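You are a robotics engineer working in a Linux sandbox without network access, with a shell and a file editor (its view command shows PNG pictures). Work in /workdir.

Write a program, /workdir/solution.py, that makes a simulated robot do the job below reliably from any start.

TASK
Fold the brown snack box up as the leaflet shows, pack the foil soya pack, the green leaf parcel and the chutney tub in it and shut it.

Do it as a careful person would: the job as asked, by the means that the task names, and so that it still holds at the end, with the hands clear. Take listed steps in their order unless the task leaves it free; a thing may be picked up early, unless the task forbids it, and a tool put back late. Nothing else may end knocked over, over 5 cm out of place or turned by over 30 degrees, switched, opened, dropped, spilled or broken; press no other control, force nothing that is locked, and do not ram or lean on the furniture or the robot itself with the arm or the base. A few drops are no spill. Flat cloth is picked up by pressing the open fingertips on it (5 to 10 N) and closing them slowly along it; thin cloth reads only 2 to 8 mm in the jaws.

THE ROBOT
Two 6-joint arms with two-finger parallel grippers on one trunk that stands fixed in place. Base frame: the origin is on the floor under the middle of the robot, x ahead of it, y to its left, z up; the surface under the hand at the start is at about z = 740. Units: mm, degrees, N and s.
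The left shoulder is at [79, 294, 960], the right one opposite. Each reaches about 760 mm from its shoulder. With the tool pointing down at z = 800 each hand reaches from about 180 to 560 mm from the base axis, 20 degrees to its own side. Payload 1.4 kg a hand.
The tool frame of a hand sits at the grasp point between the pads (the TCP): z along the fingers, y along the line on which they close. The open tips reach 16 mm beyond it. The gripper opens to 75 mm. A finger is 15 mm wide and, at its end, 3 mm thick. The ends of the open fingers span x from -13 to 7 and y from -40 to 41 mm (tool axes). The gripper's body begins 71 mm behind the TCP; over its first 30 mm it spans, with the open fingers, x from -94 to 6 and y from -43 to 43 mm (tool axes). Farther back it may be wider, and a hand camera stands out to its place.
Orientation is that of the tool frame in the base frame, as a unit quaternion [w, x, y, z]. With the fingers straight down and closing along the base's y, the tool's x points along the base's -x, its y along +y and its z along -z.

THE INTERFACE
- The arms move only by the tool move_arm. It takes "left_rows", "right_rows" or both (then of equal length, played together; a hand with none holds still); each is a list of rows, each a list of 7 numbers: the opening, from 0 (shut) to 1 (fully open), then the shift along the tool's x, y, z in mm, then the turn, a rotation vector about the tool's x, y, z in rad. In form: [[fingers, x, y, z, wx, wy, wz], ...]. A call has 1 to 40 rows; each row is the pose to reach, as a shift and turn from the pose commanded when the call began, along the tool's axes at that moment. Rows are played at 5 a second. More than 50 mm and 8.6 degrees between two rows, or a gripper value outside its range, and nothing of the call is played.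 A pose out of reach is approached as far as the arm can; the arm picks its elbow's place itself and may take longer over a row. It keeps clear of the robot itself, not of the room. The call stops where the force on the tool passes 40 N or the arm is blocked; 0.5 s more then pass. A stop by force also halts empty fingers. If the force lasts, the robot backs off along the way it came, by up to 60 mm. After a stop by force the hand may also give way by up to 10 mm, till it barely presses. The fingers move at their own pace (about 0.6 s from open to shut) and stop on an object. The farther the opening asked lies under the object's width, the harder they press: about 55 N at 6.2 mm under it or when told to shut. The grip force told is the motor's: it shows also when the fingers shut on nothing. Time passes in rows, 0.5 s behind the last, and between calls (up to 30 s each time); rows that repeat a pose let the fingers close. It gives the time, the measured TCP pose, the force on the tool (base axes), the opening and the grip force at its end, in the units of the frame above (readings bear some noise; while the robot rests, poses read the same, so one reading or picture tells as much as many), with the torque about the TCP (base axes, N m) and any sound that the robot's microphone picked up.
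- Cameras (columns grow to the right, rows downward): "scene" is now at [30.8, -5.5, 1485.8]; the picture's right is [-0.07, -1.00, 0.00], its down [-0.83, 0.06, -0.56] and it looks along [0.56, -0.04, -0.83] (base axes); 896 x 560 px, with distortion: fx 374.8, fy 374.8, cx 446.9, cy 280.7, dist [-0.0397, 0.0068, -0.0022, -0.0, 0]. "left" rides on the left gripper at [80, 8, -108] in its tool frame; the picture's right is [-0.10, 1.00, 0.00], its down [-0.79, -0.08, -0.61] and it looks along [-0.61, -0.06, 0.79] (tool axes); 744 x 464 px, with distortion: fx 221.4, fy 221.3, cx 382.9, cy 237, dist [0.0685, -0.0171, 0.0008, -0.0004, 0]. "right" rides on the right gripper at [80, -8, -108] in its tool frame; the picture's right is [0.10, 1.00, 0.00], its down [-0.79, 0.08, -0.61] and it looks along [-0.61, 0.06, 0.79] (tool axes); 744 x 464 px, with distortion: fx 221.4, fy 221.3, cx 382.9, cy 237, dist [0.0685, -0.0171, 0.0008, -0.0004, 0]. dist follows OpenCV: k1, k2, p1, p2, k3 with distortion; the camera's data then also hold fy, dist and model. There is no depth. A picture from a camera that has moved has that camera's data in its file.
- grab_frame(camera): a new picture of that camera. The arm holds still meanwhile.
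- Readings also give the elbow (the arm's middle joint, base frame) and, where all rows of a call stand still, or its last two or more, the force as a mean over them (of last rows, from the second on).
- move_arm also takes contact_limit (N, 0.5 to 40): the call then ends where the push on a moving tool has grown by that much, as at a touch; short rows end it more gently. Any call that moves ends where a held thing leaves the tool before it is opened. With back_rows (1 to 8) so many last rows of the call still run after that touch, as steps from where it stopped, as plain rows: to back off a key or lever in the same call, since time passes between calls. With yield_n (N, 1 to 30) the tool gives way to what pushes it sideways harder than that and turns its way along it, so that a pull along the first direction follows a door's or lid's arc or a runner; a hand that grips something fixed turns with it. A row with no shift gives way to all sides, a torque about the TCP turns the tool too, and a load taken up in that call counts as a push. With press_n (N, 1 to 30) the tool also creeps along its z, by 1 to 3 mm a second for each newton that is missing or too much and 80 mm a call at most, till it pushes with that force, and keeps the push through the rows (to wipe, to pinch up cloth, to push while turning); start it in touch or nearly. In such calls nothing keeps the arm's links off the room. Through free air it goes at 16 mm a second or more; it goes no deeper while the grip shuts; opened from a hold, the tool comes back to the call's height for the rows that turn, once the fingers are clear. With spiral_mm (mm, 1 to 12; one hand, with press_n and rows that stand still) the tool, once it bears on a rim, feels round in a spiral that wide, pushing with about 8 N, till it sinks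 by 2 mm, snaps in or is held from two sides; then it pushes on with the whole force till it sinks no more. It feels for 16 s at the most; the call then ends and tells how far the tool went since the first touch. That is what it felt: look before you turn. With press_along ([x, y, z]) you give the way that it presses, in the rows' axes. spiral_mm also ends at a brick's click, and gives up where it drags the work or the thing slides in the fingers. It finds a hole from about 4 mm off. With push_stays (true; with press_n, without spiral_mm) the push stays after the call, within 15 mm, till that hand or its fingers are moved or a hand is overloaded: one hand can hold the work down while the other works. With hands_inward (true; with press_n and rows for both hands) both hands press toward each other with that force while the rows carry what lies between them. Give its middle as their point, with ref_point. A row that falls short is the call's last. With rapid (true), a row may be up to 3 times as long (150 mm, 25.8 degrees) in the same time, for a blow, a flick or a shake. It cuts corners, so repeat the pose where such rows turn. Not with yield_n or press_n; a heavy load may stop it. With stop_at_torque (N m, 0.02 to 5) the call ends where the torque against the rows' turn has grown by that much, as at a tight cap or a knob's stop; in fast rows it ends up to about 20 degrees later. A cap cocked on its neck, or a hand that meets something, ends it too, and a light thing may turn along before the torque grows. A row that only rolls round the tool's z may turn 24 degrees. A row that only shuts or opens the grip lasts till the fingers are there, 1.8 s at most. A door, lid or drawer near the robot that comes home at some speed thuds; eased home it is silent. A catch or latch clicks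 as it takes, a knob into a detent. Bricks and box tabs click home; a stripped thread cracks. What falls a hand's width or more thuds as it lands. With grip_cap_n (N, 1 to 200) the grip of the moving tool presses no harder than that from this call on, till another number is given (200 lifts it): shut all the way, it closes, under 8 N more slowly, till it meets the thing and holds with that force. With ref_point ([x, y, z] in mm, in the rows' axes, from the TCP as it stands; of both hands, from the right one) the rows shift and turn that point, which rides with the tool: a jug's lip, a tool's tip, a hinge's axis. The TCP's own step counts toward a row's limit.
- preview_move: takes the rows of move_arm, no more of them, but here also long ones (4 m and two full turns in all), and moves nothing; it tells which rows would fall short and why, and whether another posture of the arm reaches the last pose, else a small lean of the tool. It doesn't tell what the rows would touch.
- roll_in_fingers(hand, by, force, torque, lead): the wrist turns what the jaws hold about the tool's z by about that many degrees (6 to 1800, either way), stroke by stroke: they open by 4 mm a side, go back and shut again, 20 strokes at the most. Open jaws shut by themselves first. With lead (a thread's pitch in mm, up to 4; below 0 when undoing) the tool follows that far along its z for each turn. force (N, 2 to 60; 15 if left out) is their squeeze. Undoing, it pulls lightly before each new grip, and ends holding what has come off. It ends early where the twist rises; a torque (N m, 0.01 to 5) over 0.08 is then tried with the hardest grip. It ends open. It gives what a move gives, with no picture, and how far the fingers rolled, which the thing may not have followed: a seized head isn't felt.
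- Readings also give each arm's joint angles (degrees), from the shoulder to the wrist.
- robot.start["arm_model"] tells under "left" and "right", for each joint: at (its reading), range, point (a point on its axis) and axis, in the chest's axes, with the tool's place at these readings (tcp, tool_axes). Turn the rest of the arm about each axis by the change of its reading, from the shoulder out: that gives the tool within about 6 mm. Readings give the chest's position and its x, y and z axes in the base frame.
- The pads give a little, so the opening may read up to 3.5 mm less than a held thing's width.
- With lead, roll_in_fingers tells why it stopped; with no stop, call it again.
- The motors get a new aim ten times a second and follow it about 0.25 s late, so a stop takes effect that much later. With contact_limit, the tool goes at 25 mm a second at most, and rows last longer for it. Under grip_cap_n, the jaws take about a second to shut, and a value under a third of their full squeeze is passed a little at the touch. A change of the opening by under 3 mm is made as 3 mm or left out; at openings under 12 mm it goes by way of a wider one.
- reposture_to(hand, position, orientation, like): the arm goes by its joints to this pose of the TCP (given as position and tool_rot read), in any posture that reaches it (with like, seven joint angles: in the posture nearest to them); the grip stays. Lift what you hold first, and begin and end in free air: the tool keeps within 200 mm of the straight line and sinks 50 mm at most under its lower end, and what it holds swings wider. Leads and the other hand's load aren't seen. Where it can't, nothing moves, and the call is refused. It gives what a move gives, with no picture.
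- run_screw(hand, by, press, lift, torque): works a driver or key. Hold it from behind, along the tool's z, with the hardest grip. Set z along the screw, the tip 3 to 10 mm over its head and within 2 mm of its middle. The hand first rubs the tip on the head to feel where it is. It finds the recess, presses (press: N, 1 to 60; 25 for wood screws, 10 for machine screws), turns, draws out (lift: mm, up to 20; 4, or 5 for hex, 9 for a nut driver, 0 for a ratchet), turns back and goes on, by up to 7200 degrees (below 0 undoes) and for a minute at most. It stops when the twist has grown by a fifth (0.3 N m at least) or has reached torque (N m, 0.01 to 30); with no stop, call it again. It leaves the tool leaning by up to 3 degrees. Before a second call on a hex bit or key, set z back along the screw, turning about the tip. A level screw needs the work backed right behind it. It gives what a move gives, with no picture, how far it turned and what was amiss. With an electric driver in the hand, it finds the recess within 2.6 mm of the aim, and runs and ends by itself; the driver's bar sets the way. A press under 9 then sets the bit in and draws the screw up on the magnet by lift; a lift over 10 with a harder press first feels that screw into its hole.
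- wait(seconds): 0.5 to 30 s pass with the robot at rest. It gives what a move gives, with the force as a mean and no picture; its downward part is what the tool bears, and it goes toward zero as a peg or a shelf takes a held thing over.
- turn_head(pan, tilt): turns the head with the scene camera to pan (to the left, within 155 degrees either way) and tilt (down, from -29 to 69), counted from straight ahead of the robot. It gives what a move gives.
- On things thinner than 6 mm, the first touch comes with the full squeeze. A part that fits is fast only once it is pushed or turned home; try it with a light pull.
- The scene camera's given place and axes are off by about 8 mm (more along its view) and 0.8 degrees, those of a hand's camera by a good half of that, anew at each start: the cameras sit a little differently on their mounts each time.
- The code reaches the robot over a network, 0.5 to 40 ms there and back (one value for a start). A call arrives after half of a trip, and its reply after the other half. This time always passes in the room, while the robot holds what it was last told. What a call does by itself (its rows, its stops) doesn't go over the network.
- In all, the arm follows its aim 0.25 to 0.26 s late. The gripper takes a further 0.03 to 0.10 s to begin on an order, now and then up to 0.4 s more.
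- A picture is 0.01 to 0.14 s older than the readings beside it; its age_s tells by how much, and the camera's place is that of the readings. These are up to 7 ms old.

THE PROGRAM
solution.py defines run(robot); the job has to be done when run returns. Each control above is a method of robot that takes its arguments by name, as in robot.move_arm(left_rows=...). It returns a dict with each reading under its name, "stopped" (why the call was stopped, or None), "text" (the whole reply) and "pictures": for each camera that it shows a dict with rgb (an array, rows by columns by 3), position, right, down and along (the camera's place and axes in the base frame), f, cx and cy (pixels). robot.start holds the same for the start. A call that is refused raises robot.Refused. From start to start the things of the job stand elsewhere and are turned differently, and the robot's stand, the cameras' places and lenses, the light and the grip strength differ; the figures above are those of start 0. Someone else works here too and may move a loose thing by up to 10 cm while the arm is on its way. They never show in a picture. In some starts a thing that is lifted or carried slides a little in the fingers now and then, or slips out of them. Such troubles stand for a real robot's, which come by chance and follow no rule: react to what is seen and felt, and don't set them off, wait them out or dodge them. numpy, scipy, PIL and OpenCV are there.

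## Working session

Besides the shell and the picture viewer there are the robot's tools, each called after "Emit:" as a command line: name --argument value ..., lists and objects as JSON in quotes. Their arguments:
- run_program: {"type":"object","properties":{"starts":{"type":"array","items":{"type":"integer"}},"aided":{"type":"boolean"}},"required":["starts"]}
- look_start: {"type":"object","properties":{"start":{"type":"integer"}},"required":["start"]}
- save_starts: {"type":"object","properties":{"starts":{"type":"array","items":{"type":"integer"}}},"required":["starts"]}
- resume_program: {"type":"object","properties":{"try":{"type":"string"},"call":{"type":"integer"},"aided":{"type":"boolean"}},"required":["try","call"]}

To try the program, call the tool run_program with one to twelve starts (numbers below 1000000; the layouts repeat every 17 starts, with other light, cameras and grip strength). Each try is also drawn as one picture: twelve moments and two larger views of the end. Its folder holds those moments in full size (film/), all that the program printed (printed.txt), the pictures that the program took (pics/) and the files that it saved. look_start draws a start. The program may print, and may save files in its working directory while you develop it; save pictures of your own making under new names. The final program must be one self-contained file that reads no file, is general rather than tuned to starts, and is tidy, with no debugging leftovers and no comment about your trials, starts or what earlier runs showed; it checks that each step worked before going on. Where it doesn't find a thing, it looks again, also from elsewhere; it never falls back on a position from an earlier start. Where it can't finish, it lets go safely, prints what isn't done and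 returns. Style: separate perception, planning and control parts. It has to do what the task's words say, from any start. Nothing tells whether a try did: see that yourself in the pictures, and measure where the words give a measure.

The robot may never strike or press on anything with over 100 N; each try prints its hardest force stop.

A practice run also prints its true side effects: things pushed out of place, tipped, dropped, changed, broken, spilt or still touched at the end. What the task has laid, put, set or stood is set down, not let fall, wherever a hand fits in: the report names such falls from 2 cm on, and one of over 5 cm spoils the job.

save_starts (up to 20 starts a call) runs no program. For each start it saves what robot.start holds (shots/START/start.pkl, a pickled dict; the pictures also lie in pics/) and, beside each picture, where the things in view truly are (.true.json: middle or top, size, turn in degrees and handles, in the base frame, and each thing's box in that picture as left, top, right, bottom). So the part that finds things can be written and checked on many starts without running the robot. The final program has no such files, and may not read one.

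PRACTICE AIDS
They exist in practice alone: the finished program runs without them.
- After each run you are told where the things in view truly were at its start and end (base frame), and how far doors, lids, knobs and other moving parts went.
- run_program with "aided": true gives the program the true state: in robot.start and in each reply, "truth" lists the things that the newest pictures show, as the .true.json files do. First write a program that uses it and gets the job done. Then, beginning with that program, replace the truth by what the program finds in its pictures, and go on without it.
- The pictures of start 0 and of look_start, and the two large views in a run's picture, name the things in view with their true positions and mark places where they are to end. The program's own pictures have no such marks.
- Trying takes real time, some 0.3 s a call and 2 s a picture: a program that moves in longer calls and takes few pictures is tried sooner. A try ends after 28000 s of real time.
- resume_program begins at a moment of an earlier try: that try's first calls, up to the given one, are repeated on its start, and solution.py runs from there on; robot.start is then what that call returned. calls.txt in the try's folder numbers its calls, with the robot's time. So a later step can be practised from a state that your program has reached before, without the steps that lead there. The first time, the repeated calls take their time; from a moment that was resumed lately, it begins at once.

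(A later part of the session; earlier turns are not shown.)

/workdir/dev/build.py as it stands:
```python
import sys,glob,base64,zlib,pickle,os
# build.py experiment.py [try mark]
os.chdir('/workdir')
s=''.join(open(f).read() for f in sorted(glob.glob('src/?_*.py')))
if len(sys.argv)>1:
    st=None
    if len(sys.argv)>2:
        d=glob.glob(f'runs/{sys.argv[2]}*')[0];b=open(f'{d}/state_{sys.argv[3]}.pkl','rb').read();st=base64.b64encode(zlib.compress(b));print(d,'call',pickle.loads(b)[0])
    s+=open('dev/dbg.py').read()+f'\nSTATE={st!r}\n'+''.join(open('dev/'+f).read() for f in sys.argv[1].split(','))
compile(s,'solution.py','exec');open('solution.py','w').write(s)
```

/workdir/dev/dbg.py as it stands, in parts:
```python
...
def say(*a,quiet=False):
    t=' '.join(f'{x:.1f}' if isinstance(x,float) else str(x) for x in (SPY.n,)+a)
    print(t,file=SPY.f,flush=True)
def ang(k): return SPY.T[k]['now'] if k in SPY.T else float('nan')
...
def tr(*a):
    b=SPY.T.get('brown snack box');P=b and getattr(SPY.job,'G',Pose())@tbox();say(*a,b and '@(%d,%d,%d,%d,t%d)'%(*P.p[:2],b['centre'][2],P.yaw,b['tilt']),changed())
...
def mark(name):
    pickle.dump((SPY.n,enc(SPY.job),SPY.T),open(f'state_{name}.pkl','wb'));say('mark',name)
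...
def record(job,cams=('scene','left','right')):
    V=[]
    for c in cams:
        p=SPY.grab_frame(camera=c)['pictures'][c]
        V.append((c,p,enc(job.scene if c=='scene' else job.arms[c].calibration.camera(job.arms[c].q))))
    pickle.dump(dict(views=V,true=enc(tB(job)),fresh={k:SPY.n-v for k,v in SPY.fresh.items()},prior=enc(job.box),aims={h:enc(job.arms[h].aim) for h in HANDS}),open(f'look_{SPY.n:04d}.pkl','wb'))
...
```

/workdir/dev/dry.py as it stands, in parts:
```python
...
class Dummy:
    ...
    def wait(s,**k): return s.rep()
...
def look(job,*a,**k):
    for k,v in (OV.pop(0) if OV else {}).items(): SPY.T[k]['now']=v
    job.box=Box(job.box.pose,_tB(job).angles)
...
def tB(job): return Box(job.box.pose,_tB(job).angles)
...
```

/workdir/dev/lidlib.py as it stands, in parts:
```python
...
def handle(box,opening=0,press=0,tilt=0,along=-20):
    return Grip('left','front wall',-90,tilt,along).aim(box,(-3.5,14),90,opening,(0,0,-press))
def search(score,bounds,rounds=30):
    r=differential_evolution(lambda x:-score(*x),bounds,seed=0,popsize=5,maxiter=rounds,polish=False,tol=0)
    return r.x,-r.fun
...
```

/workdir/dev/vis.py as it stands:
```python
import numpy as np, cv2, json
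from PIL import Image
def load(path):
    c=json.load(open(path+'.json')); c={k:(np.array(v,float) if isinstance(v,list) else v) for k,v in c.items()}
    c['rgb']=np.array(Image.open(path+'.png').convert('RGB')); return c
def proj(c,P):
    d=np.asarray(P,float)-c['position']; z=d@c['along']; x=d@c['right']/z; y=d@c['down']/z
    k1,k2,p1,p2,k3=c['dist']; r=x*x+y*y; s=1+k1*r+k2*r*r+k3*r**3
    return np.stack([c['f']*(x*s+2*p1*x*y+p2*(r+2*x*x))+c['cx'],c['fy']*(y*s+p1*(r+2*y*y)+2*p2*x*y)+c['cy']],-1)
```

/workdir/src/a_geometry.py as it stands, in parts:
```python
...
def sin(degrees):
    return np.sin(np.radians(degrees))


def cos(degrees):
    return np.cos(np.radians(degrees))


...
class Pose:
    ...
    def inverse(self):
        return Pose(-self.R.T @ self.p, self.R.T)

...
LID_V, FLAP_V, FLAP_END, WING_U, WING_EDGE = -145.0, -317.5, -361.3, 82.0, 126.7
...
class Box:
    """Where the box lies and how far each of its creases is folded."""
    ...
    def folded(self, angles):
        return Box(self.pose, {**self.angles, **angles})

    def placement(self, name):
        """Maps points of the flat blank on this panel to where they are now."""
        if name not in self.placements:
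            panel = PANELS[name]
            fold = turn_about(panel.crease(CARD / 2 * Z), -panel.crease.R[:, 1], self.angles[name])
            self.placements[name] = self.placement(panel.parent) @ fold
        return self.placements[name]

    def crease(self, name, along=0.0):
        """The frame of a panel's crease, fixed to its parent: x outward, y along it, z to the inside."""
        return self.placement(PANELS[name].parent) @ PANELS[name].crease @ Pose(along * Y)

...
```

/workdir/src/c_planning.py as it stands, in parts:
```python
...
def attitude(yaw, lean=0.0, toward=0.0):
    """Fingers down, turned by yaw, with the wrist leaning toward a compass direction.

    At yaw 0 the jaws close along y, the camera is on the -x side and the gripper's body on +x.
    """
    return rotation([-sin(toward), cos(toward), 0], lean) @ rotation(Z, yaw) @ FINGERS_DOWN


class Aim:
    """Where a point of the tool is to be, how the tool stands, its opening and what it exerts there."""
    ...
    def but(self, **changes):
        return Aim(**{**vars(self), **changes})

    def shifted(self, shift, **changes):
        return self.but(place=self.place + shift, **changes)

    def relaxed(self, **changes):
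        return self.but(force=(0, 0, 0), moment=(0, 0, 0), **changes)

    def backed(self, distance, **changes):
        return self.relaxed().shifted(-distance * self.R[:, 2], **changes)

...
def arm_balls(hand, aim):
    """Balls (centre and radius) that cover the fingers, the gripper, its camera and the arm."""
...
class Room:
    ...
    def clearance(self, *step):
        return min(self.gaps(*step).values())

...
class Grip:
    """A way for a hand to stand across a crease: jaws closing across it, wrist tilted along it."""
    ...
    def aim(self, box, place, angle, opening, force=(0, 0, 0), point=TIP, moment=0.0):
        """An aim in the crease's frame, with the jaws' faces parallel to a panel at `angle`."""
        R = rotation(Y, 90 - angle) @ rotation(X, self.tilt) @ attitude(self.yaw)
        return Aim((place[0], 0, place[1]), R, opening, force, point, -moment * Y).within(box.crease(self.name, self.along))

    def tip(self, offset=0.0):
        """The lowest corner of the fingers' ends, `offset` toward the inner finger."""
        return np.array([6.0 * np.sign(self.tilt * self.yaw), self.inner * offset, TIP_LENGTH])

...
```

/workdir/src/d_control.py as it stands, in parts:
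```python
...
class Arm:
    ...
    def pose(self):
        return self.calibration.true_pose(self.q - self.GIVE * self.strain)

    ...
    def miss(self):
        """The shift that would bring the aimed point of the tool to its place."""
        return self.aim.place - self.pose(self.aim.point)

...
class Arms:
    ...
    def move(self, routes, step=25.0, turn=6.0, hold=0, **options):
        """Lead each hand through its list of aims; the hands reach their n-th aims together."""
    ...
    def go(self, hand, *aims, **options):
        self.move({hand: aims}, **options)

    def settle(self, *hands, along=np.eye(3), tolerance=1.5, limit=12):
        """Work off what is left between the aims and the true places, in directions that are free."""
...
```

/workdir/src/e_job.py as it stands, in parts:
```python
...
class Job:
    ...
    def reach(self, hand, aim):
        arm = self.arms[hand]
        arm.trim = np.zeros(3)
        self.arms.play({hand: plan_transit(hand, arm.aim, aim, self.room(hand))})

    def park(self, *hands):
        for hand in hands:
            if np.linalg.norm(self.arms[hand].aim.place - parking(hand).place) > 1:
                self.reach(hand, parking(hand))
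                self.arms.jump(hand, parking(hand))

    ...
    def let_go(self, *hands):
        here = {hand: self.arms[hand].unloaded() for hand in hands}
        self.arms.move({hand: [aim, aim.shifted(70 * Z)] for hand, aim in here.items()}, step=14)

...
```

```bash
cd /workdir/dev; for f in lidlib.py x10.py x11.py x12.py x13.py; do echo "#### $f"; cat $f; done; ls ../runs | tail -20
```

```text
#### lidlib.py
from scipy.optimize import differential_evolution
DOUBLE=['front wall','wall top','inner wall','left front ear','right front ear']
def handle(box,opening=0,press=0,tilt=0,along=-20):
    return Grip('left','front wall',-90,tilt,along).aim(box,(-3.5,14),90,opening,(0,0,-press))
def search(score,bounds,rounds=30):
    r=differential_evolution(lambda x:-score(*x),bounds,seed=0,popsize=5,maxiter=rounds,polish=False,tol=0)
    return r.x,-r.fun
def roll_frames(box,name,yaw,tilt,along,x,y,th,turn,lead,lean,peak,radius=35):
    g=Grip('right',name,yaw,tilt,along);rest=box.angles[name];bw=box.angles['back wall'];out=[]
    for s,back in ((0,0),(.25,.25),(.5,.5),(.75,.75),(1,1),((.56*peak-rest-lead)/(peak-rest-lead),0)):
        a=rest+lead+s*(peak-rest-lead)
        b=Box(on_table(x,y,th+s*turn),{**box.angles,name:a,'back wall':bw+back*lean});out.append((b,g.pinch(b,a,radius)))
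    return out
def roll_room(R,frames,name,stop=-1e9):
    c=[]
    for k in (4,0,5,2,3,1):
        b,aim=frames[k]
        P=np.vstack([b.corners(n) for n in('flap','right wing','left wing')]);c.append(block_gap(np.c_[P,P[:,0]*0+10],*R.STAND))
        h=handle(b,10);R.other_arm=None
        if k in(0,4): c.append(R.clearance('left',h,Box(b.pose),()))
        R.other_arm=arm_balls('left',h)
        c.append(R.clearance('right',aim,b.folded({'flap':b.angles['flap']-15*(name!='flap')}),[name,'lid']))
        if k in(0,5): c.append(R.clearance('right',aim.backed(35,opening=30),b,[name]))
        if min(c)<stop: return [min(c)-10]
    return c
def plan_roll(R,box,name,ys=(-90,30),xs=(350,420)):
    best=[]
    up=np.sign(box.crease(name).R[2,1])
    for yaw in (90,-90):
        def score(*p):
            return min(min(roll_room(R,roll_frames(box,name,yaw,*p),name,-15)),14)+0.9*(p[-1]-158)-abs(p[-2])/20-abs(p[-3])/15-abs(p[-4])/20
        B=[(-35,35),(-40,40)] if name=='flap' else [sorted((up*35,-up*95)),sorted((up*25,up*40))]
        x,s=search(score,B+[xs,ys,(-70,50),(-50,50),(0,40),(-20,55),(135,158)])
        best.append((s,yaw,x));print('   ',round(s),yaw,x)
    return max(best,key=lambda b:b[0])
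#### x10.py
Job.look=true_look
PL={'right wing':(90,-23,38,383,-16,25,-43,18,-8,155),'left wing':(90,62,-38,397,24,-26,0,26,27,152),'flap':(90,12,-16,405,0,8,22,18,-7,155)}
def slide(job,goal):
    box=job.box
    job.arms.go('left',*[handle(Box(box.pose.nudged(s*box.pose.step_to(goal)),box.angles)) for s in np.linspace(0,1,7)[1:]],step=12,turn=4)
    job.arms.settle('left',along=[X,Y]);job.box=Box(goal,box.angles)
def ears(job):
    P=[]
    for name in ('left back ear','right back ear'):
        down = -np.sign(job.box.crease(name).R[2, 1])
        P.append(job.pinch_plan(name, ['right'], (162,), 40, [down * tilt for tilt in ((93,) if "left" in name else (105,))], (-8 * down,), (0, 20), job.room()))
    aim=Aim(job.box.pose((-30,87,56)),attitude(82+180,45,82),14,-12*Z);aim=aim.but(point=lowest_corner(aim))
    job.reach('left',aim.relaxed().shifted(40*Z));job.arms.settle('left');job.arms.go('left',*aim.landing(),step=14)
    for p in P: job.pinch_fold(p, 40, 0, 0.1, 15)
    job.let_go('left');job.park('right');job.look();mark('ears')
def raise_back(job):
    A=job.arms;box=job.box
    job.reach('left',handle(box,40).backed(60));A.go('left',handle(box,40),step=12);A.settle('left');A.go('left',handle(box),hold=5,grip_cap_n=50);A.go('left',handle(box,0,4))
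    def way(g):
        return [g.aim(box,(r*cos(a),6+r*sin(a)),t,0,point=g.tip(-3)) for r,a,t in [(290,0,45),(240,0,45),(240,15,45),(235,30,45),(230,45,45),(215,60,50),(200,75,55),(190,92,65)]]
    g=job.room().best([(g.cost,'right',[(a,None,['lid']) for a in way(g)],g) for g in grips('back wall',['right'],(0,-15,15),(0,-30,30))]);say(gs(g))
    W=way(g)
    A.go('right',A['right'].aim.but(opening=0),grip_cap_n=200)
    job.reach('right',W[0].shifted(40*Z));A.go('right',W[0],step=12);A.settle('right')
    C=box.crease('front wall');T=turn_about(C.p,C.R[:,1],7)
    A.go('left',handle(box).within(T).shifted(3*Z),turn=2,hold=2);tr('tilted',SPY.T['FL']['centre'])
    A.go('right',W[1],step=12);A.move({'left':[handle(box,0,4)],'right':[W[2]]},step=14)
    for a in W[3:]: A.go('right',a,step=14);tr('sweep')
    A.go('right',W[-2],W[-3],W[-4],W[-5].backed(50),step=14);job.park('right');job.look();mark('back');assert job.box.angles['back wall']>35
def roll(job,name):
    A=job.arms;P=PL[name];F=roll_frames(job.box,name,*P)
    say(np.round(roll_room(job.room(),F,name)))
    slide(job,F[0][0].pose);A.go('left',handle(F[0][0],0,4));job.look()
    D=job.box.pose@F[0][0].pose.inverse();F=roll_frames(job.box,name,*P)
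    H=[handle(b,0,4) for b,_ in F];G=[a.within(D) for _,a in F]
    job.reach('right',G[0].backed(40,opening=44));A.go('right',G[0].but(opening=44),step=12);A.settle('right',tolerance=2.5)
    A.go('right',G[0],hold=5,grip_cap_n=45);tr('gripped',A['right'].width);record(job,['right'])
    for k in (1,2,3,4):
        m=-0.2*k/4*(D@F[k][0].crease(name)).R[:,1]
        A.move({'left':[H[k]],'right':[G[k].but(moment=m)]});tr('roll',A['right'].miss())
    record(job,['scene','left']);A.robot.wait(seconds=25);tr('held')
    A.move({'left':[H[3],H[5]],'right':[G[3],G[5]]});free=G[5].but(opening=30)
    A.go('right',free,free,free.backed(45),step=14);job.box=tB(job);job.park('right');job.look();mark(name.replace(' ','_'))
def experiment(job):
    job.box=tB(job);true_items(job)
    for n in('left wing','right wing','flap'): roll(job,n)
#### x11.py
Job.look=true_look
def slide(job,goal):
    box=job.box
    job.arms.go('left',*[handle(Box(box.pose.nudged(s*box.pose.step_to(goal)),box.angles)) for s in np.linspace(0,1,7)[1:]],step=12,turn=4)
    job.arms.settle('left',along=[X,Y]);job.box=Box(goal,box.angles)
def on_lid(g,box,bw,lid,back,angle,opening,push=0,down=0):
    face=box.crease('back wall',g.along).inverse()@box.folded({'back wall':bw,'lid':lid}).placement('lid')
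    return g.aim(box,face((0,FLAP_V+back,0))[::2],angle,opening,face.R@[0,0,push]-down*Z,g.tip(-opening/2))
def way(g,box):
    bw=box.angles['back wall']
    return [g.aim(box,(245*cos(bw)+20,200*sin(bw)-22),45,75,point=g.tip(-37.5))]+[on_lid(g,box,*k) for k in ((bw-5,0,26,45,75),(50,5,28,45,75),(75,9,28,55,75,.5),(90,14,28,65,70,1),(90,30,26,75,40,1))],[fork(g,box,*k) for k in ((54,0,2),(48,0,2),(40,0,1.5),(32,2,1.5),(24,7,1),(17,12,1),(12,12,1),(8,12,1))]+[on_lid(g,box,90,84,55,97,75,0,2),on_lid(g,box,90,90,45,90,75,0,2)]
def fork(g,box,gape,tuck,down):
    angle=min(135-gape,105);s=26;k=gape+angle-90
    return on_lid(g,box,90,90-gape,s*cos(k)/sin(k),angle,s/sin(k)+2,0,down).shifted(box.pose.R@[0,-tuck,0])
def experiment(job):
    A=job.arms;job.box=tB(job);true_items(job);slide(job,on_table(390,-30,0));box=job.box
    h=handle(box,40);A.go('left',h,h,h,h.shifted(14*Z),step=14);A.robot.wait(seconds=2);tr('alone');job.box=box=tB(job)
    h=handle(box,40).shifted(14*Z);A.go('left',h);A.settle('left');A.go('left',h.but(opening=0),hold=5,grip_cap_n=50);A.go('left',h.but(opening=0,force=-4*Z))
    g=Grip('right','back wall',90,20,0)
    W,V=way(g,box)
    say([round(job.room('right').clearance('right',a,Box(box.pose),())) for a in W],[round(job.room().clearance('right',a,Box(box.pose),())) for a in V])
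    job.reach('right',W[0])
    for a in W[1:]: A.go('right',a,step=14,grip_cap_n=10);tr('sweep')
    record(job);mark('held')
    A.go('left',h,h,h,h.shifted(35*Z),h.shifted(60*Z+box.pose.R@[0,60,0]),step=14);job.box=tB(job);job.park('left');tr('free');mark('up')
    for a in V: A.go('right',a,step=8);tr('close',A['right'].miss(),A['right'].width)
    record(job,['scene','right']);mark('down')
    for p in (5,10,18):
        A.go('right',V[-1].but(force=-p*Z),hold=3);tr('press',p,A['right'].miss())
    mark('pressed')
    job.let_go('right');tr('off');A.robot.wait(seconds=5);job.box=tB(job);job.park('right');job.look();mark('shut')
#### x12.py
Job.look=true_look
def slide(job,goal):
    box=job.box
    job.arms.go('left',*[handle(Box(box.pose.nudged(s*box.pose.step_to(goal)),box.angles)) for s in np.linspace(0,1,7)[1:]],step=12,turn=4)
    job.arms.settle('left',along=[X,Y]);job.box=Box(goal,box.angles)
def on_lid(g,box,bw,lid,back,angle,opening,push=0,down=0):
    face=box.crease('back wall',g.along).inverse()@box.folded({'back wall':bw,'lid':lid}).placement('lid')
    return g.aim(box,face((0,FLAP_V+back,0))[::2],angle,opening,face.R@[0,0,push]-down*Z,g.tip(-opening/2))
def way(g,box):
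    bw=box.angles['back wall']
    return [g.aim(box,(245*cos(bw)+20,200*sin(bw)-22),45,75,point=g.tip(-37.5))]+[on_lid(g,box,*k) for k in ((bw-5,0,26,45,75),(50,5,28,45,75),(75,9,28,55,75,.5),(90,14,28,65,70,1),(90,30,26,75,40,1))],[fork(g,box,*k) for k in ((54,0,2),(48,0,2),(40,0,1.5),(32,2,1.5),(24,7,1),(17,12,1),(12,12,1),(8,12,1))]+[on_lid(g,box,90,84,55,97,75,0,2),on_lid(g,box,90,90,45,90,75,0,2)]
def fork(g,box,gape,tuck,down,s=26,squeeze=0):
    angle=min(135-gape,108);k=gape+angle-90
    return on_lid(g,box,90,90-gape,s*cos(k)/sin(k),angle,s/sin(k)+2-squeeze,0,down).shifted(box.pose.R@[0,-tuck,0])
def experiment(job):
    A=job.arms;job.box=box=tB(job);g=Grip('right','back wall',90,20,0)
    V=[fork(g,box,*k) for k in ((54,0,2),(48,0,2),(40,0,1.5,28),(32,0,1.5,30),(24,0,1.5,32,2),(18,0,1.5,32,6),(15,0,2,32,10),(15,0,4,32,10),(15,0,4,32,18),(15,0,4,32,26))]
    say([round(job.room().clearance('right',a,Box(box.pose),())) for a in V])
    for a in V: A.go('right',a,step=8,hold=1,grip_cap_n=15);tr('close',A['right'].miss(),A['right'].width)
    mark('tucked')
    V=[on_lid(g,box,90,84,48,97,70,0,4),on_lid(g,box,90,90,45,90,75,0,4)]
    for a in V: A.go('right',a,step=8,hold=1);tr('close',A['right'].miss(),A['right'].width)
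    record(job,['scene','right']);mark('down')
    for p in (8,14,22):
        A.go('right',V[-1].but(force=-p*Z),hold=3);tr('press',p,A['right'].miss(),ang('BW'),ang('LID'))
    mark('pressed')
    a=A['right'].unloaded()
    for h in (0,8,20): A.go('right',a.shifted(h*Z),hold=3);tr('up',h,ang('BW'),ang('LID'))
#### x13.py
Job.look=true_look
PL={'right wing':(90,-23,38,383,-16,25,-43,18,-8,155),'left wing':(90,62,-38,395,10,-18,0,26,15,108),'flap':(90,12,-16,405,0,8,10,18,0,135)}
def slide(job,goal):
    box=job.box
    job.arms.go('left',*[handle(Box(box.pose.nudged(s*box.pose.step_to(goal)),box.angles)) for s in np.linspace(0,1,7)[1:]],step=12,turn=4)
    job.arms.settle('left',along=[X,Y]);job.box=Box(goal,box.angles)
def roll(job,name):
    A=job.arms;P=PL[name];F=roll_frames(job.box,name,*P)
    say(np.round(roll_room(job.room(),F,name)))
    slide(job,F[0][0].pose);A.go('left',handle(F[0][0],0,4));job.look()
    D=job.box.pose@F[0][0].pose.inverse();F=roll_frames(job.box,name,*P)
    H=[handle(b,0,4) for b,_ in F];G=[a.within(D) for _,a in F]
    job.reach('right',G[0].backed(40,opening=44));A.go('right',G[0].but(opening=44),step=12);A.settle('right',tolerance=2.5)
    A.go('right',G[0],hold=5,grip_cap_n=45);tr('gripped',A['right'].width)
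    for k in (1,2,3,4):
        m=-0.2*k/4*(D@F[k][0].crease(name)).R[:,1]
        A.move({'left':[H[k]],'right':[G[k].but(moment=m)]});tr('roll',A['right'].miss())
    A.robot.wait(seconds=20 if P[-1]>150 else .5);tr('held')
    A.move({'left':[H[3],H[5]],'right':[G[3],G[5]]});free=G[5].but(opening=30)
    A.go('right',free,free,free.backed(45),step=14);job.box=tB(job);job.park('right');job.look();mark(name.replace(' ','_'))

SLOT={'foil soya pack':(-36,13,79),'green leaf parcel':(43,13,101),'chutney tub':(7,-53,0)}
def pack(job,name):
    A=job.arms;t=SPY.T[name];P=job.G@on_table(*t['centre'][:2],t['yaw']);w=t['size'][1];S=job.box.pose@Pose((*SLOT[name][:2],CARD),rotation(Z,SLOT[name][2]))
    job.blocks=[b for b in job.blocks if np.linalg.norm((b[0].p-P.p)[:2])>5]
    O=[];round_=t['size'][0]==w
    for yaw in range(0,360,30 if round_ else 180):
        for lean in (0,10,-10,20,-20,28,-28):
            for turn in range(0,360,30 if round_ else 180):
                a=Aim((0,0,7),attitude(yaw,lean,yaw),min(75,w+24)).within(P);b=Aim((0,0,7),attitude(yaw+turn,lean,yaw+turn),w+7).within(S)
                O.append((abs(lean)/3,'left',[(a,None,()),(b,None,()),(a.shifted(70*Z),None,()),(b.shifted(70*Z),None,())],(a,b,lean)))
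    a,b,lean=job.room('left').best(O);say(name,lean)
    job.reach('left',a.shifted(40*Z));A.settle('left');record(job,['left']);A.go('left',a,step=10);A.settle('left')
    A.go('left',a.but(opening=0),hold=6,grip_cap_n=5);tr('grip',A['left'].width)
    A.go('left',a.shifted(68*Z,opening=0),step=12,carrying=True);record(job,['left'])
    A.play({'left':plan_swing('left',A['left'].aim,b.shifted(65*Z,opening=0))},carrying=True);A.settle('left');record(job,['left'])
    A.go('left',b.shifted(2*Z,opening=0),step=8,carrying=True);A.settle('left',along=[X,Y]);tr('set',A['left'].miss())
    A.go('left',b,hold=3);A.go('left',b.shifted(70*Z),step=12);job.park('left');job.look()
    t=SPY.T[name];say(job.box.pose.inverse()(job.G(t['centre'])),t['yaw']-tbox().yaw,t['tilt'])
def experiment(job):
    A=job.arms;job.box=tB(job);true_items(job)
    for n in('left wing','right wing','flap'): roll(job,n)
    slide(job,on_table(385,-20,15));h=handle(job.box,40);A.go('left',h,h,h,h.shifted(60*Z),step=14);job.park('left');job.look();mark('open')
    for n in SLOT: pack(job,n)
    mark('packed')
039_start6
040_start6
041_start6
042_start6
043_start6
044_start6
045_start6
046_start6
047_start6
048_start6
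049_start6
050_start6
051_start6
052_start6
053_start6
054_start6
055_start6
056_start6
057_start6
058_start6
```

View /workdir/start0/pics/000_scene.png

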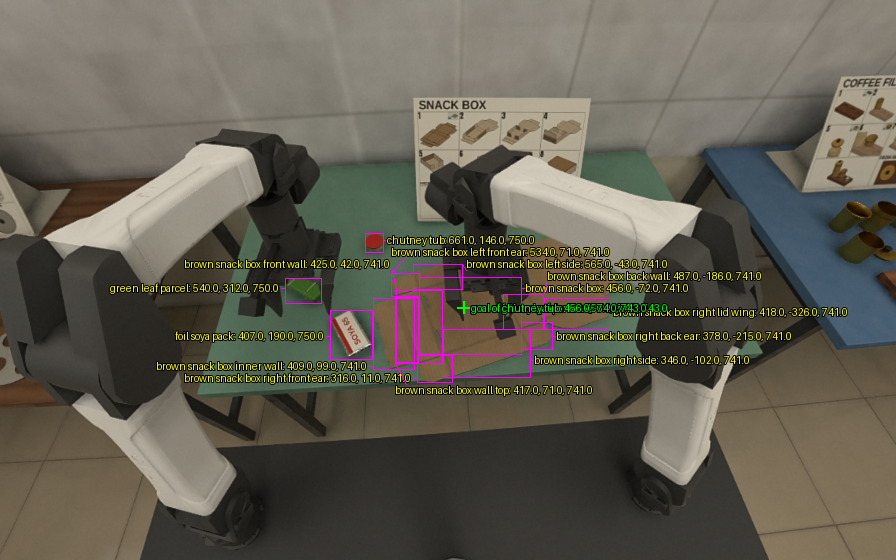

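```bash
cd /workdir; cat shots/6/pics/000_scene.true.json | python -c "
import json,sys
d=json.load(sys.stdin)
for k,v in d.items():
    if k!='things': print(k,v)
for t in d['things']: print(t)
"; cat runs/058_start6/log.txt; ls runs/058_start6 runs/058_start6/film; cat dev/maps.py; ls pics
```

```text
time_s 0.0
{'name': 'brown snack box', 'centre': [414.0, -35.0, 741.0], 'size': [173.0, 183.0, 3.0], 'yaw': 146.0, 'tilt': 0, 'foot_top_z': [740.0, 743.0], 'box': [456, 269, 557, 362]}
{'name': 'foil soya pack', 'centre': [343.0, 250.0, 750.0], 'size': [106.0, 54.0, 21.0], 'yaw': 120.0, 'tilt': 0, 'foot_top_z': [740.0, 761.0], 'box': [349, 283, 404, 319]}
{'name': 'brown snack box inside', 'top': [413.0, -37.0, 743.0], 'size': [146.0, 146.0], 'yaw': 146.0}
{'name': 'green leaf parcel', 'centre': [519.0, 263.0, 750.0], 'size': [110.0, 40.0, 21.0], 'yaw': 127.0, 'tilt': 0, 'foot_top_z': [740.0, 761.0], 'box': [379, 221, 421, 249]}
{'name': 'chutney tub', 'centre': [639.0, 199.0, 750.0], 'size': [48.0, 48.0, 21.0], 'yaw': -158.0, 'tilt': 0, 'foot_top_z': [740.0, 761.0], 'box': [427, 191, 447, 210]}
{'name': 'brown snack box right back ear', 'centre': [254.0, -69.0, 741.0], 'handles': [[245.0, -90.0, 741.0]], 'moves': 'turns', 'axis': [-0.83, 0.56, 0.0], 'pivot': [270.0, -44.0, 741.0], 'now': 0.0, 'shut_open': [90.0, 0.0], 'box': [499, 362, 538, 398]}
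{'name': 'brown snack box right side', 'centre': [321.0, 29.0, 741.0], 'moves': 'turns', 'axis': [0.56, 0.83, 0.0], 'pivot': [343.0, 14.0, 741.0], 'now': 0.0, 'shut_open': [90.0, 0.0], 'box': [438, 300, 517, 378]}
{'name': 'brown snack box back wall', 'centre': [347.0, -133.0, 741.0], 'moves': 'turns', 'axis': [-0.83, 0.56, 0.0], 'pivot': [362.0, -111.0, 741.0], 'now': -0.0, 'shut_open': [90.0, 0.0], 'box': [518, 316, 595, 383]}
{'name': 'brown snack box right lid wing', 'centre': [197.0, -171.0, 741.0], 'handles': [[176.0, -172.0, 741.0]], 'moves': 'turns', 'axis': [0.56, 0.83, 0.0], 'pivot': [216.0, -180.0, 741.0], 'now': 0.0, 'shut_open': [90.0, 0.0], 'box': [539, 383, 595, 436]}
{'name': 'brown snack box right front ear', 'centre': [387.0, 126.0, 741.0], 'handles': [[403.0, 142.0, 741.0]], 'moves': 'turns', 'axis': [0.83, -0.56, 0.0], 'pivot': [370.0, 102.0, 741.0], 'now': -0.0, 'shut_open': [90.0, 0.0], 'box': [425, 282, 455, 314]}
{'name': 'brown snack box lid', 'centre': [284.0, -226.0, 741.0], 'moves': 'turns', 'axis': [-0.83, 0.56, 0.0], 'pivot': [332.0, -155.0, 741.0], 'now': -0.0, 'shut_open': [90.0, 0.0], 'box': [540, 328, 666, 443]}
{'name': 'brown snack box left back ear', 'centre': [441.0, -196.0, 741.0], 'handles': [[420.0, -209.0, 741.0]], 'moves': 'turns', 'axis': [-0.83, 0.56, 0.0], 'pivot': [458.0, -172.0, 741.0], 'now': 0.0, 'shut_open': [90.0, 0.0], 'box': [583, 294, 609, 328]}
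{'name': 'brown snack box front wall', 'centre': [481.0, 62.0, 741.0], 'moves': 'turns', 'axis': [0.83, -0.56, 0.0], 'pivot': [466.0, 40.0, 741.0], 'now': -0.0, 'shut_open': [90.0, 0.0], 'box': [439, 240, 501, 300]}
{'name': 'brown snack box left side', 'centre': [507.0, -99.0, 741.0], 'moves': 'turns', 'axis': [-0.56, -0.83, 0.0], 'pivot': [485.0, -84.0, 741.0], 'now': -0.0, 'shut_open': [90.0, 0.0], 'box': [584, 290, 590, 299]}
{'name': 'brown snack box left lid wing', 'centre': [366.0, -287.0, 741.0], 'handles': [[373.0, -306.0, 741.0]], 'moves': 'turns', 'axis': [-0.56, -0.83, 0.0], 'pivot': [351.0, -272.0, 741.0], 'now': 0.0, 'shut_open': [90.0, 0.0], 'box': [597, 327, 668, 389]}
{'name': 'brown snack box wall top', 'centre': [498.0, 87.0, 741.0], 'moves': 'turns', 'axis': [0.83, -0.56, 0.0], 'pivot': [496.0, 84.0, 741.0], 'now': -0.0, 'shut_open': [90.0, 0.0], 'box': [439, 239, 496, 282]}
422 [76, 65, 49, 31, 21, 27, 31, 31, 34, 36]
423 close [0.1 1.7 1.7] 38.0 @(389,-19,741,-1,t0) RS=89 LS=89 RFE=90 LFE=90 RBE=91 LBE=90 FW=90 WT=78 IW=102 BW=90 LID=34 RW=88 LW=89 FL=100
424 close [-0.2  1.6  1.3] 38.0 @(389,-19,741,-1,t0) LID=40
425 close [0.1 1.1 0.1] 42.1 @(389,-19,741,-1,t0) LID=47
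426 close [ 0.6 -0.5  0.5] 44.5 @(389,-19,741,-1,t0) LID=56
427 close [ 1.1 -2.7  0.2] 47.6 @(389,-19,741,-1,t0) LID=65 FL=98
428 close [ 1.2 -3.1  4.7] 50.4 @(390,-24,741,-1,t0) LID=73 FL=96
429 close [ 0.4 -4.1  3. ] 50.4 @(389,-25,741,-1,t0) LID=76
430 close [ 1.2 -4.  10.2] 50.4 @(389,-26,741,-1,t0) LID=79
431 close [ 2.3 -2.3 14.8] 42.1 @(388,-31,742,0,t0) LID=82 FL=109
432 close [ 1.4 -2.5 12.8] 36.4 @(388,-35,741,-1,t0) BW=89 FL=113
432 mark tucked
433 close [ 6.1  6.2 13.1] 70.5 @(387,-35,741,-1,t0) BW=90 LID=89 FL=92
434 close [ 7.1 11.7  6.4] 74.9 @(387,-35,741,-1,t0) LID=92
436 mark down
437 press 8 [ 7.  11.3  7.4] 90.5 91.8 @(387,-35,741,-1,t0) 
438 press 14 [ 7.3 10.3  7.4] 90.5 91.8 @(387,-35,741,-1,t0) 
439 press 22 [ 6.7 10.2  8. ] 90.4 91.8 @(387,-35,741,-1,t0) 
439 mark pressed
440 up 0 89.9 92.3 @(387,-35,741,-1,t0) 
441 up 8 89.2 90.6 @(387,-35,741,-1,t0) 
442 up 20 87.7 86.8 @(387,-35,741,-1,t0) BW=88 LID=87
442 end @(387,-35,741,-1,t0) 
442 mark end
runs/058_start6:
calls.txt
film
film.png
log.pkl
log.txt
look_0436.pkl
pics
printed.txt
solution.py
state_down.pkl
state_end.pkl
state_pressed.pkl
state_tucked.pkl

runs/058_start6/film:
00_815s.png
01_815s.png
02_859s.png
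03_859s.png
04_859s.png
05_859s.png
06_863s.png
07_863s.png
08_863s.png
09_863s.png
10_872s.png
11_872s.png
from lib0 import *
from vis import *
ims=[];S=0.34
for s in range(17):
    c=load(f'../shots/{s}/pics/000_scene')
    x,y=np.meshgrid(np.arange(900,50,-1/S),np.arange(550,-750,-1/S),indexing='ij')
    m=proj(c,np.stack([x,y,x*0+741],-1)).astype(np.float32)
    im=cv2.remap(c['rgb'],m[...,0],m[...,1],cv2.INTER_LINEAR)
    for a in range(200,801,200):
        for b in range(-600,401,200): cv2.drawMarker(im,(int((550-b)*S),int((900-a)*S)),(255,255,0) if (a,b)==(400,0) else (0,0,255),cv2.MARKER_CROSS,7)
    cv2.putText(im,str(s),(3,20),0,.7,(255,0,0),2)
    ims.append(im)
    for cam in('scene','left','right'):
        for t in json.load(open(f'../shots/{s}/pics/000_{cam}.true.json'))['things']:
            if 'leafl' in t['name']: print(s,t)
ims+=[ims[0]*0]*3
Image.fromarray(np.vstack([np.hstack(ims[i:i+4]) for i in range(0,20,4)])).save('../pics/a.png')
L=pickle.load(open('../runs/010_start4/log.pkl','rb'))
for x in pickle.load(open('cal.pkl','rb'))[13]:
    for t in x['truth']:
        if 'leafl' in t['name']: print(t);break
a.png
b.png
m0.png
m1.png
```

```bash
cd /workdir/dev; sed -i "s/'left wing':(90,62,-38,395,10,-18,0,26,15,108)/'left wing':(90,62,-38,397,24,-26,0,26,15,108)/; s/for n in SLOT: pack(job,n)/for n in list(SLOT)[:2]: pack(job,n)/" x13.py; python build.py lidlib.py,x13.py 054 back; python dry.py , LW=55 , RW=88 , FL=70
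```

```text
runs/054_start6 call 328
328 [15. 20. 60.  3. 20. 32. 13.  3. 60. 53.  9. 60. 12. 60.  6. 53.]
345 mark left_wing
345 [ 52.  27.   9. 188.  73.  38.  14. 149.  59.  58. 149.  59. 104.  35. 161.  37.]
361 mark right_wing
361 [211.  64.  28. 183.  56.  36.  17. 197.  73.  68. 197.  73. 204.  73. 190.  66.]
377 mark flap
382 mark open
382 foil soya pack -10
400 [104.1 289.8  10. ] 131.0 0
400 green leaf parcel -10
420 [206.7 250.8  10. ] 138.0 0
420 mark packed
420 mark end
```

```bash
cd /workdir/dev; cat > x14.py <<'EOF'
def on_lid(g,box,bw,lid,back,angle,opening,push=0,down=0):
    face=box.crease('back wall',g.along).inverse()@box.folded({'back wall':bw,'lid':lid}).placement('lid')
    return g.aim(box,face((0,FLAP_V+back,0))[::2],angle,opening,face.R@[0,0,push]-down*Z,g.tip(-opening/2))
def way(g,box):
    bw=box.angles['back wall']
    return [g.aim(box,(245*cos(bw)+20,200*sin(bw)-22),45,75,point=g.tip(-37.5))]+[on_lid(g,box,*k) for k in ((bw-5,0,26,45,75),(50,5,28,45,75),(75,9,28,55,75,.5),(90,14,28,65,75,1),(90,27,26,75,46,1))]
def fork(g,box,gape,tuck,down,s=26,squeeze=0):
    angle=min(135-gape,108);k=gape+angle-90
    return on_lid(g,box,90,90-gape,s*cos(k)/sin(k),angle,s/sin(k)+2-squeeze,0,down).shifted(box.pose.R@[0,-tuck,0])
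def guide(box,R,gape,w,f):
    P=box.folded({'back wall':90,'lid':90-gape,'left wing':w}).placement('left wing')
    return Aim(P((WING_U+32,LID_V-120,-2)),R,0,P.R@[0,0,f])
def close(job):
    A=job.arms;box=job.box
    h=handle(box,40).shifted(14*Z);job.reach('left',h.backed(50));A.go('left',h,step=12);A.settle('left');A.go('left',h.but(opening=0),hold=5,grip_cap_n=50);A.go('left',h.but(opening=0,force=-4*Z))
    g=Grip('right','back wall',90,20,0);W=way(g,box)
    say([round(job.room('right').clearance('right',a,Box(box.pose),())) for a in W])
    w0=box.angles['left wing']
    K=[(63,w0-25,0),(63,80,1),(62,98,2),(54,98,2),(48,98,2),(40,96,2),(32,94,2)]
    V=[W[-1]]*3+[fork(g,box,*k) for k in ((54,0,2),(48,0,2),(40,0,1.5,28),(32,0,1.5,30))]
    R=job.room()
    def room(*p):
        c=[]
        for k,v in zip(K[::2],V[::2]):
            R.other_arm=arm_balls('right',v);b=box.folded({'back wall':90,'lid':90-k[0],'left wing':max(k[1],w0),'flap':90})
            c.append(R.clearance('left',guide(box,attitude(*p),*k),b,['left wing']))
        return min(c)
    p,s=search(lambda *p:min(room(*p),25)-60*max(0,0.4+attitude(*p)[:,2]@box.pose.R[:,0]),[(-180,180),(10,80),(0,140)]);say(p,s,room(*p))
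    G=[guide(box,attitude(*p),*k) for k in K]
    job.reach('right',W[0])
    for a in W[1:]: A.go('right',a,step=14,grip_cap_n=10);tr('sweep')
    A.go('left',h,h,h,h.shifted(35*Z),h.shifted(60*Z+box.pose.R@[0,60,0]),step=14);job.box=tB(job);tr('free');mark('up')
    A.go('left',A['left'].aim.but(opening=0),grip_cap_n=200)
    job.reach('left',G[0].shifted(box.pose.R@[15,25,10]));record(job)
    for a,v in zip(G,V): A.move({'left':[a],'right':[v]},step=8,hold=1);tr('guide',A['left'].miss(),A['right'].miss())
    record(job);mark('guided')
    A.go('left',G[-1].relaxed().shifted(box.pose.R@[12,25,25]),step=14);job.box=tB(job);job.park('left');tr('left off');job.box=box=tB(job)
    V=[fork(g,box,*k) for k in ((24,0,2.5,32,2),(18,0,2.5,32,6),(15,0,3,32,10),(15,0,5,32,10),(15,0,5,32,18),(15,0,5,32,26))]
    for a in V: A.go('right',a,step=8,hold=1,grip_cap_n=15);tr('close',A['right'].miss(),A['right'].width)
    mark('tucked')
    V=[on_lid(g,box,90,84,48,97,70,0,5),on_lid(g,box,90,90,45,90,75,0,5)]
    for a in V: A.go('right',a,step=8,hold=1);tr('close',A['right'].miss(),A['right'].width)
    for p in (8,14):
        A.go('right',V[-1].but(force=-p*Z),hold=3);tr('press',p,A['right'].miss(),ang('BW'),ang('LID'))
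    mark('pressed')
    job.let_go('right');tr('off',ang('BW'),ang('LID'));job.box=tB(job);job.park('right')
    for k in range(3): A.robot.wait(seconds=20);job.look();say(ang('BW'),ang('LID'),ang('FL'),ang('LW'),ang('LS'))
_e=experiment
def experiment(job): _e(job);close(job)
EOF
python build.py lidlib.py,x13.py,x14.py 054 back; python dry.py , LW=55 , RW=88 , FL=70
```

```text
runs/054_start6 call 328
328 [15. 20. 60.  3. 20. 32. 13.  3. 60. 53.  9. 60. 12. 60.  6. 53.]
345 mark left_wing
345 [ 52.  27.   9. 188.  73.  38.  14. 149.  59.  58. 149.  59. 104.  35. 161.  37.]
361 mark right_wing
361 [211.  64.  28. 183.  56.  36.  17. 197.  73.  68. 197.  73. 204.  73. 190.  66.]
377 mark flap
382 mark open
382 foil soya pack -10
400 [104.1 289.8  10. ] 131.0 0
400 green leaf parcel -10
420 [206.7 250.8  10. ] 138.0 0
420 mark packed
426 [49, 71, 67, 81, 29, 5]
426 [84.  70.2 76.9] 22.2 22.2
433 mark up
448 mark guided
457 mark tucked
461 mark pressed
465 23.3 2.5 70.0 55.0 88.9
466 23.3 2.5 70.0 55.0 88.9
467 23.3 2.5 70.0 55.0 88.9
467 mark end
```

Emit:
resume_program --try "054_start6" --call 328 --aided true

```text
start 6: the program ran to its end; ended at 956 s after 167 calls; force stops 0; side effects: none; picture: runs/059_start6/film.png
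truly, at the start (base frame, mm): brown snack box middle [414.0, -35.0, 741.0], turned 146.0 degrees; foil soya pack middle [343.0, 250.0, 750.0], turned 120.0 degrees; brown snack box inside top [413.0, -37.0, 743.0], turned 146.0 degrees; green leaf parcel middle [519.0, 263.0, 750.0], turned 127.0 degrees; chutney tub middle [639.0, 199.0, 750.0], turned -158.0 degrees; brown snack box right back ear middle [254.0, -69.0, 741.0], turned to 0.0 degrees (shut 90.0, open 0.0); brown snack box right side middle [321.0, 29.0, 741.0], turned to 0.0 degrees (shut 90.0, open 0.0); brown snack box back wall middle [347.0, -133.0, 741.0], turned to -0.0 degrees (shut 90.0, open 0.0); brown snack box right lid wing middle [197.0, -171.0, 741.0], turned to 0.0 degrees (shut 90.0, open 0.0); brown snack box right front ear middle [387.0, 126.0, 741.0], turned to -0.0 degrees (shut 90.0, open 0.0); brown snack box lid middle [284.0, -226.0, 741.0], turned to -0.0 degrees (shut 90.0, open 0.0); brown snack box left back ear middle [441.0, -196.0, 741.0], turned to 0.0 degrees (shut 90.0, open 0.0); brown snack box front wall middle [481.0, 62.0, 741.0], turned to -0.0 degrees (shut 90.0, open 0.0); brown snack box left side middle [507.0, -99.0, 741.0], turned to -0.0 degrees (shut 90.0, open 0.0); brown snack box left lid wing middle [366.0, -287.0, 741.0], turned to 0.0 degrees (shut 90.0, open 0.0); brown snack box wall top middle [498.0, 87.0, 741.0], turned to -0.0 degrees (shut 90.0, open 0.0)
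truly, at the end (base frame, mm): brown snack box middle [383.0, -9.0, 741.0], turned -166.0 degrees; foil soya pack middle [346.0, -3.0, 753.0], turned 93.0 degrees; brown snack box inside top [384.0, -11.0, 743.0], turned -166.0 degrees; green leaf parcel middle [422.0, 16.0, 753.0], turned 115.0 degrees; chutney tub middle [639.0, 199.0, 750.0], turned -158.0 degrees; brown snack box wall top middle [362.0, 77.0, 795.0], turned to 78.5 degrees (shut 90.0, open 0.0); brown snack box right back ear middle [350.0, -109.0, 767.0], turned to 89.5 degrees (shut 90.0, open 0.0); brown snack box front wall middle [361.0, 80.0, 768.0], turned to 89.6 degrees (shut 90.0, open 0.0); brown snack box lid flap middle [364.0, 68.0, 790.0], turned to 91.6 degrees (shut 90.0, open 0.0); brown snack box inner wall middle [363.0, 73.0, 770.0], turned to 100.6 degrees (shut 90.0, open 0.0); brown snack box back wall middle [406.0, -99.0, 768.0], turned to 87.7 degrees (shut 90.0, open 0.0)
truly, parts that move: brown snack box right back ear turns from 90 (shut) to 0 (open) degrees: 0 at the start, 0 to 94.6 on the way, 89.5 at the end; brown snack box right side turns from 90 (shut) to 0 (open) degrees: 0 at the start, 0 to 91.3 on the way, 91.3 at the end; brown snack box back wall turns from 90 (shut) to 0 (open) degrees: -0 at the start, -0 to 90.5 on the way, 87.7 at the end; brown snack box right lid wing turns from 90 (shut) to 0 (open) degrees: 0 at the start, -0.8 to 154 on the way, 90.5 at the end; brown snack box right front ear turns from 90 (shut) to 0 (open) degrees: -0 at the start, -0 to 89.6 on the way, 89.6 at the end; brown snack box lid turns from 90 (shut) to 0 (open) degrees: -0 at the start, -1.3 to 92.1 on the way, 86.6 at the end; brown snack box left back ear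 turns from 90 (shut) to 0 (open) degrees: 0 at the start, 0 to 90 on the way, 90 at the end; brown snack box front wall turns from 90 (shut) to 0 (open) degrees: -0 at the start, -0 to 90.5 on the way, 89.6 at the end
```

```bash
bash /workdir/dev/L
```

```text
/workdir/runs/059_start6
328 [15. 20. 60.  3. 20. 32. 13.  3. 60. 53.  9. 60. 12. 60.  6. 53.]
335 look @(399,26,741,-25,t0) RS=89 LS=89 RFE=90 LFE=90 RBE=91 LBE=89 FW=90 WT=80 IW=100 BW=22 LID=2
338 gripped 2.1 @(399,26,741,-25,t0) LID=1 LW=24
339 roll [ 2.2 -0.5  1.6] @(399,26,741,-25,t0) LID=2 LW=44
340 roll [1.7 0.2 2.1] @(398,26,741,-25,t0) LW=66
341 roll [2.1 0.9 1.9] @(398,26,742,-25,t0) LW=87
342 roll [2.1 1.9 2. ] @(398,26,742,-25,t0) LW=108
343 held @(398,26,742,-25,t0) 
349 look @(398,25,741,-25,t0) BW=27 LID=0 LW=56
349 mark left_wing
349 [ 53.  27.   7. 187.  73.  36.  12. 148.  59.  55. 149.  59. 104.  31. 160.  36.]
357 look @(384,-14,745,24,t1) BW=24
360 gripped 2.1 @(384,-14,745,24,t1) RW=18
361 roll [-0.1 -2.3 -0.2] @(384,-15,743,13,t1) RW=51
362 roll [ 0.3 -1.6  0.1] @(383,-14,743,2,t1) RW=85
363 roll [-1.6 -1.9  1.1] @(383,-11,743,-8,t1) BW=19 RW=119
364 roll [-1.7 -0.5  0.7] @(382,-13,743,-18,t1) BW=17 RW=154
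365 held @(383,-14,743,-18,t1) 
371 look @(387,-17,741,2,t0) BW=24 RW=87
371 mark right_wing
371 [211.  64.  30. 183.  56.  34.  15. 196.  73.  68. 197.  73. 204.  73. 190.  66.]
377 look @(404,1,743,7,t1) 
381 gripped 2.1 @(406,0,742,7,t0) LID=4 FL=16
382 roll [-0.6 -1.6 -2.8] @(408,0,742,9,t0) FL=44
383 roll [-1.5 -1.5 -2.1] @(408,0,742,12,t0) FL=74
384 roll [-1.6  0.1 -3.6] @(409,0,741,14,t0) FL=104
385 roll [ 0.5 -1.3 -5.6] @(409,0,741,16,t0) FL=132
386 held @(409,0,741,16,t0) 
392 look @(408,0,741,12,t0) FL=70
392 mark flap
398 look @(384,-18,741,14,t0) 
398 mark open
398 foil soya pack -10
405 grip 53.3 @(384,-18,741,14,t0) 
414 set [ 0.6 -0.   3.7] @(384,-18,741,14,t0) 
419 look @(384,-18,741,14,t0) 
419 [-34.2  15.7  13. ] 79.0 0
419 green leaf parcel -10
426 grip 38.7 @(384,-18,741,14,t0) 
438 set [ 0.1 -0.   0.8] @(384,-18,741,14,t0) 
443 look @(384,-18,741,14,t0) 
443 [43.2 16.  13. ] 101.0 0
443 mark packed
450 [50, 71, 67, 82, 29, 5]
450 [ 3.9 72.4 84.4] 19.5 23.4
452 sweep @(387,0,741,15,t0) LID=8
453 sweep @(387,0,741,15,t0) 
454 sweep @(387,0,741,15,t0) LID=12 FL=73
455 sweep @(387,-1,741,15,t0) FL=71
456 sweep @(387,-1,741,15,t0) LID=16 FL=74
457 free @(387,3,741,14,t0) WT=78 BW=90 LID=13 FL=80
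457 mark up
463 guide [ 0.4 -3.4  4.9] [-0.7  3.8 -4.2] @(387,4,741,14,t0) LW=37
464 guide [3.  0.1 4.8] [-0.7  3.8 -4.2] @(387,4,741,14,t0) LW=44
465 guide [7.7 3.3 2.8] [-0.7  3.7 -4.2] @(387,4,741,14,t0) 
466 guide [ 9.6  2.6 -0. ] [ -0.9   5.2 -10.9] @(387,4,741,14,t0) LID=19
467 guide [9.3 3.2 0.4] [ -0.9   3.7 -13.5] @(387,4,741,14,t0) LID=26
468 guide [10.   3.   2.8] [ -1.6   1.1 -17.7] @(388,4,741,14,t0) LID=34
469 guide [11.6  1.8  2.2] [ -3.6   9.  -20.8] @(388,4,741,14,t0) BW=76 LID=56 FL=82
472 mark guided
475 left off @(388,4,741,14,t0) 
476 close [  0.3  32.3 -36.4] 54.6 @(388,4,741,14,t0) RBE=95 BW=79 FL=91
477 close [ -2.1  32.  -44.1] 54.9 @(388,4,741,14,t0) RBE=93 LID=58 RW=91 LW=41 FL=98
478 close [ -2.3  31.  -44.4] 54.3 @(388,4,741,14,t0) RS=91 BW=81 LW=37 FL=107
479 ! stopped stopped in row 2 (right hand): the held thing left the tool; the commanded pose is now the measured one
480 close [ 3.3  5.4 10.5] 49.9 @(388,4,741,14,t0) RBE=90 BW=87 LID=82 LW=3 FL=116
481 close [ 3.8  3.1 10.4] 45.5 @(388,4,741,14,t0) FL=123
482 close [ 4.6 -0.4  9. ] 44.2 @(388,3,741,14,t0) 
482 mark tucked
483 close [ 2.7 15.6  2.1] 70.2 @(388,1,741,14,t0) LID=86 LW=-5 FL=91
484 close [ 1.9 19.6  0. ] 74.9 @(388,1,741,14,t0) LID=91 LW=-17 FL=88
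485 press 8 [ 2.9 16.9  2.1] 87.9 92.1 @(388,1,741,14,t0) LW=-19
486 press 14 [ 3.8 14.8  2.6] 87.9 92.1 @(388,1,741,14,t0) 
486 mark pressed
487 off 87.7 86.6 @(388,1,741,14,t0) LID=87 LW=-9 FL=92
491 look @(388,1,741,14,t0) 
491 87.7 86.6 91.6 -9.3 89.2
493 look @(388,1,741,14,t0) 
493 87.7 86.6 91.6 -9.3 89.2
495 look @(388,1,741,14,t0) 
495 87.7 86.6 91.6 -9.3 89.2
495 end @(388,1,741,14,t0) 
495 mark end
```

```bash
cd /workdir; cat dev/mont.py; ls runs/059_start6 runs/059_start6/pics | tr '\n' ' '
```

```text
import sys
from PIL import Image, ImageDraw
# usage: mont.py out cols scale [crop=l,t,r,b] [flip] files...
out,cols,sc=sys.argv[1],int(sys.argv[2]),float(sys.argv[3]); fs=sys.argv[4:]
crop=None;flip=False
while fs[0].startswith('crop=') or fs[0]=='flip':
    if fs[0]=='flip': flip=True
    else: crop=tuple(map(int,fs[0][5:].split(',')))
    fs=fs[1:]
ims=[]
for f in fs:
    im=Image.open(f).convert('RGB')
    if crop: im=im.crop(crop)
    if flip: im=im.rotate(180)
    im=im.resize((int(im.width*sc),int(im.height*sc)),Image.LANCZOS)
    ImageDraw.Draw(im).text((3,3),f.split('/')[-1][:-4],fill=(255,255,0))
    ims.append(im)
W=max(i.width for i in ims);H=max(i.height for i in ims)
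M=Image.new('RGB',(W*cols,H*((len(ims)+cols-1)//cols)))
for k,i in enumerate(ims): M.paste(i,((k%cols)*W,(k//cols)*H))
M.save(out)
runs/059_start6: calls.txt film film.png log.pkl log.txt look_0335.pkl look_0349.pkl look_0357.pkl look_0371.pkl look_0377.pkl look_0392.pkl look_0398.pkl look_0402.pkl look_0407.pkl look_0411.pkl look_0419.pkl look_0421.pkl look_0428.pkl look_0435.pkl look_0443.pkl look_0462.pkl look_0472.pkl look_0491.pkl look_0493.pkl look_0495.pkl pics printed.txt solution.py state_end.pkl state_flap.pkl state_guided.pkl state_left_wing.pkl state_open.pkl state_packed.pkl state_pressed.pkl state_right_wing.pkl state_tucked.pkl state_up.pkl  runs/059_start6/pics: 379_left.json 379_left.png 385_scene.json 385_scene.png 386_left.json 386_left.png 399_scene.json 399_scene.png 400_left.json 400_left.png 407_scene.json 407_scene.png 408_left.json 408_left.png 422_scene.json 422_scene.png 423_left.json 423_left.png 428_scene.json 428_scene.png 429_left.json 429_left.png 443_scene.json 443_scene.png 444_left.json 444_left.png 450_scene.json 450_scene.png 454_left.json 454_left.png 459_left.json 459_left.png 463_left.json 463_left.png 471_scene.json 471_scene.png 473_left.json 473_left.png 480_left.json 480_left.png 487_left.json 487_left.png 495_scene.json 495_scene.png 512_scene.json 512_scene.png 513_left.json 513_left.png 514_right.json 514_right.png 522_scene.json 522_scene.png 523_left.json 523_left.png 524_right.json 524_right.png 544_scene.json 544_scene.png 546_scene.json 546_scene.png 548_scene.json 548_scene.png 
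```

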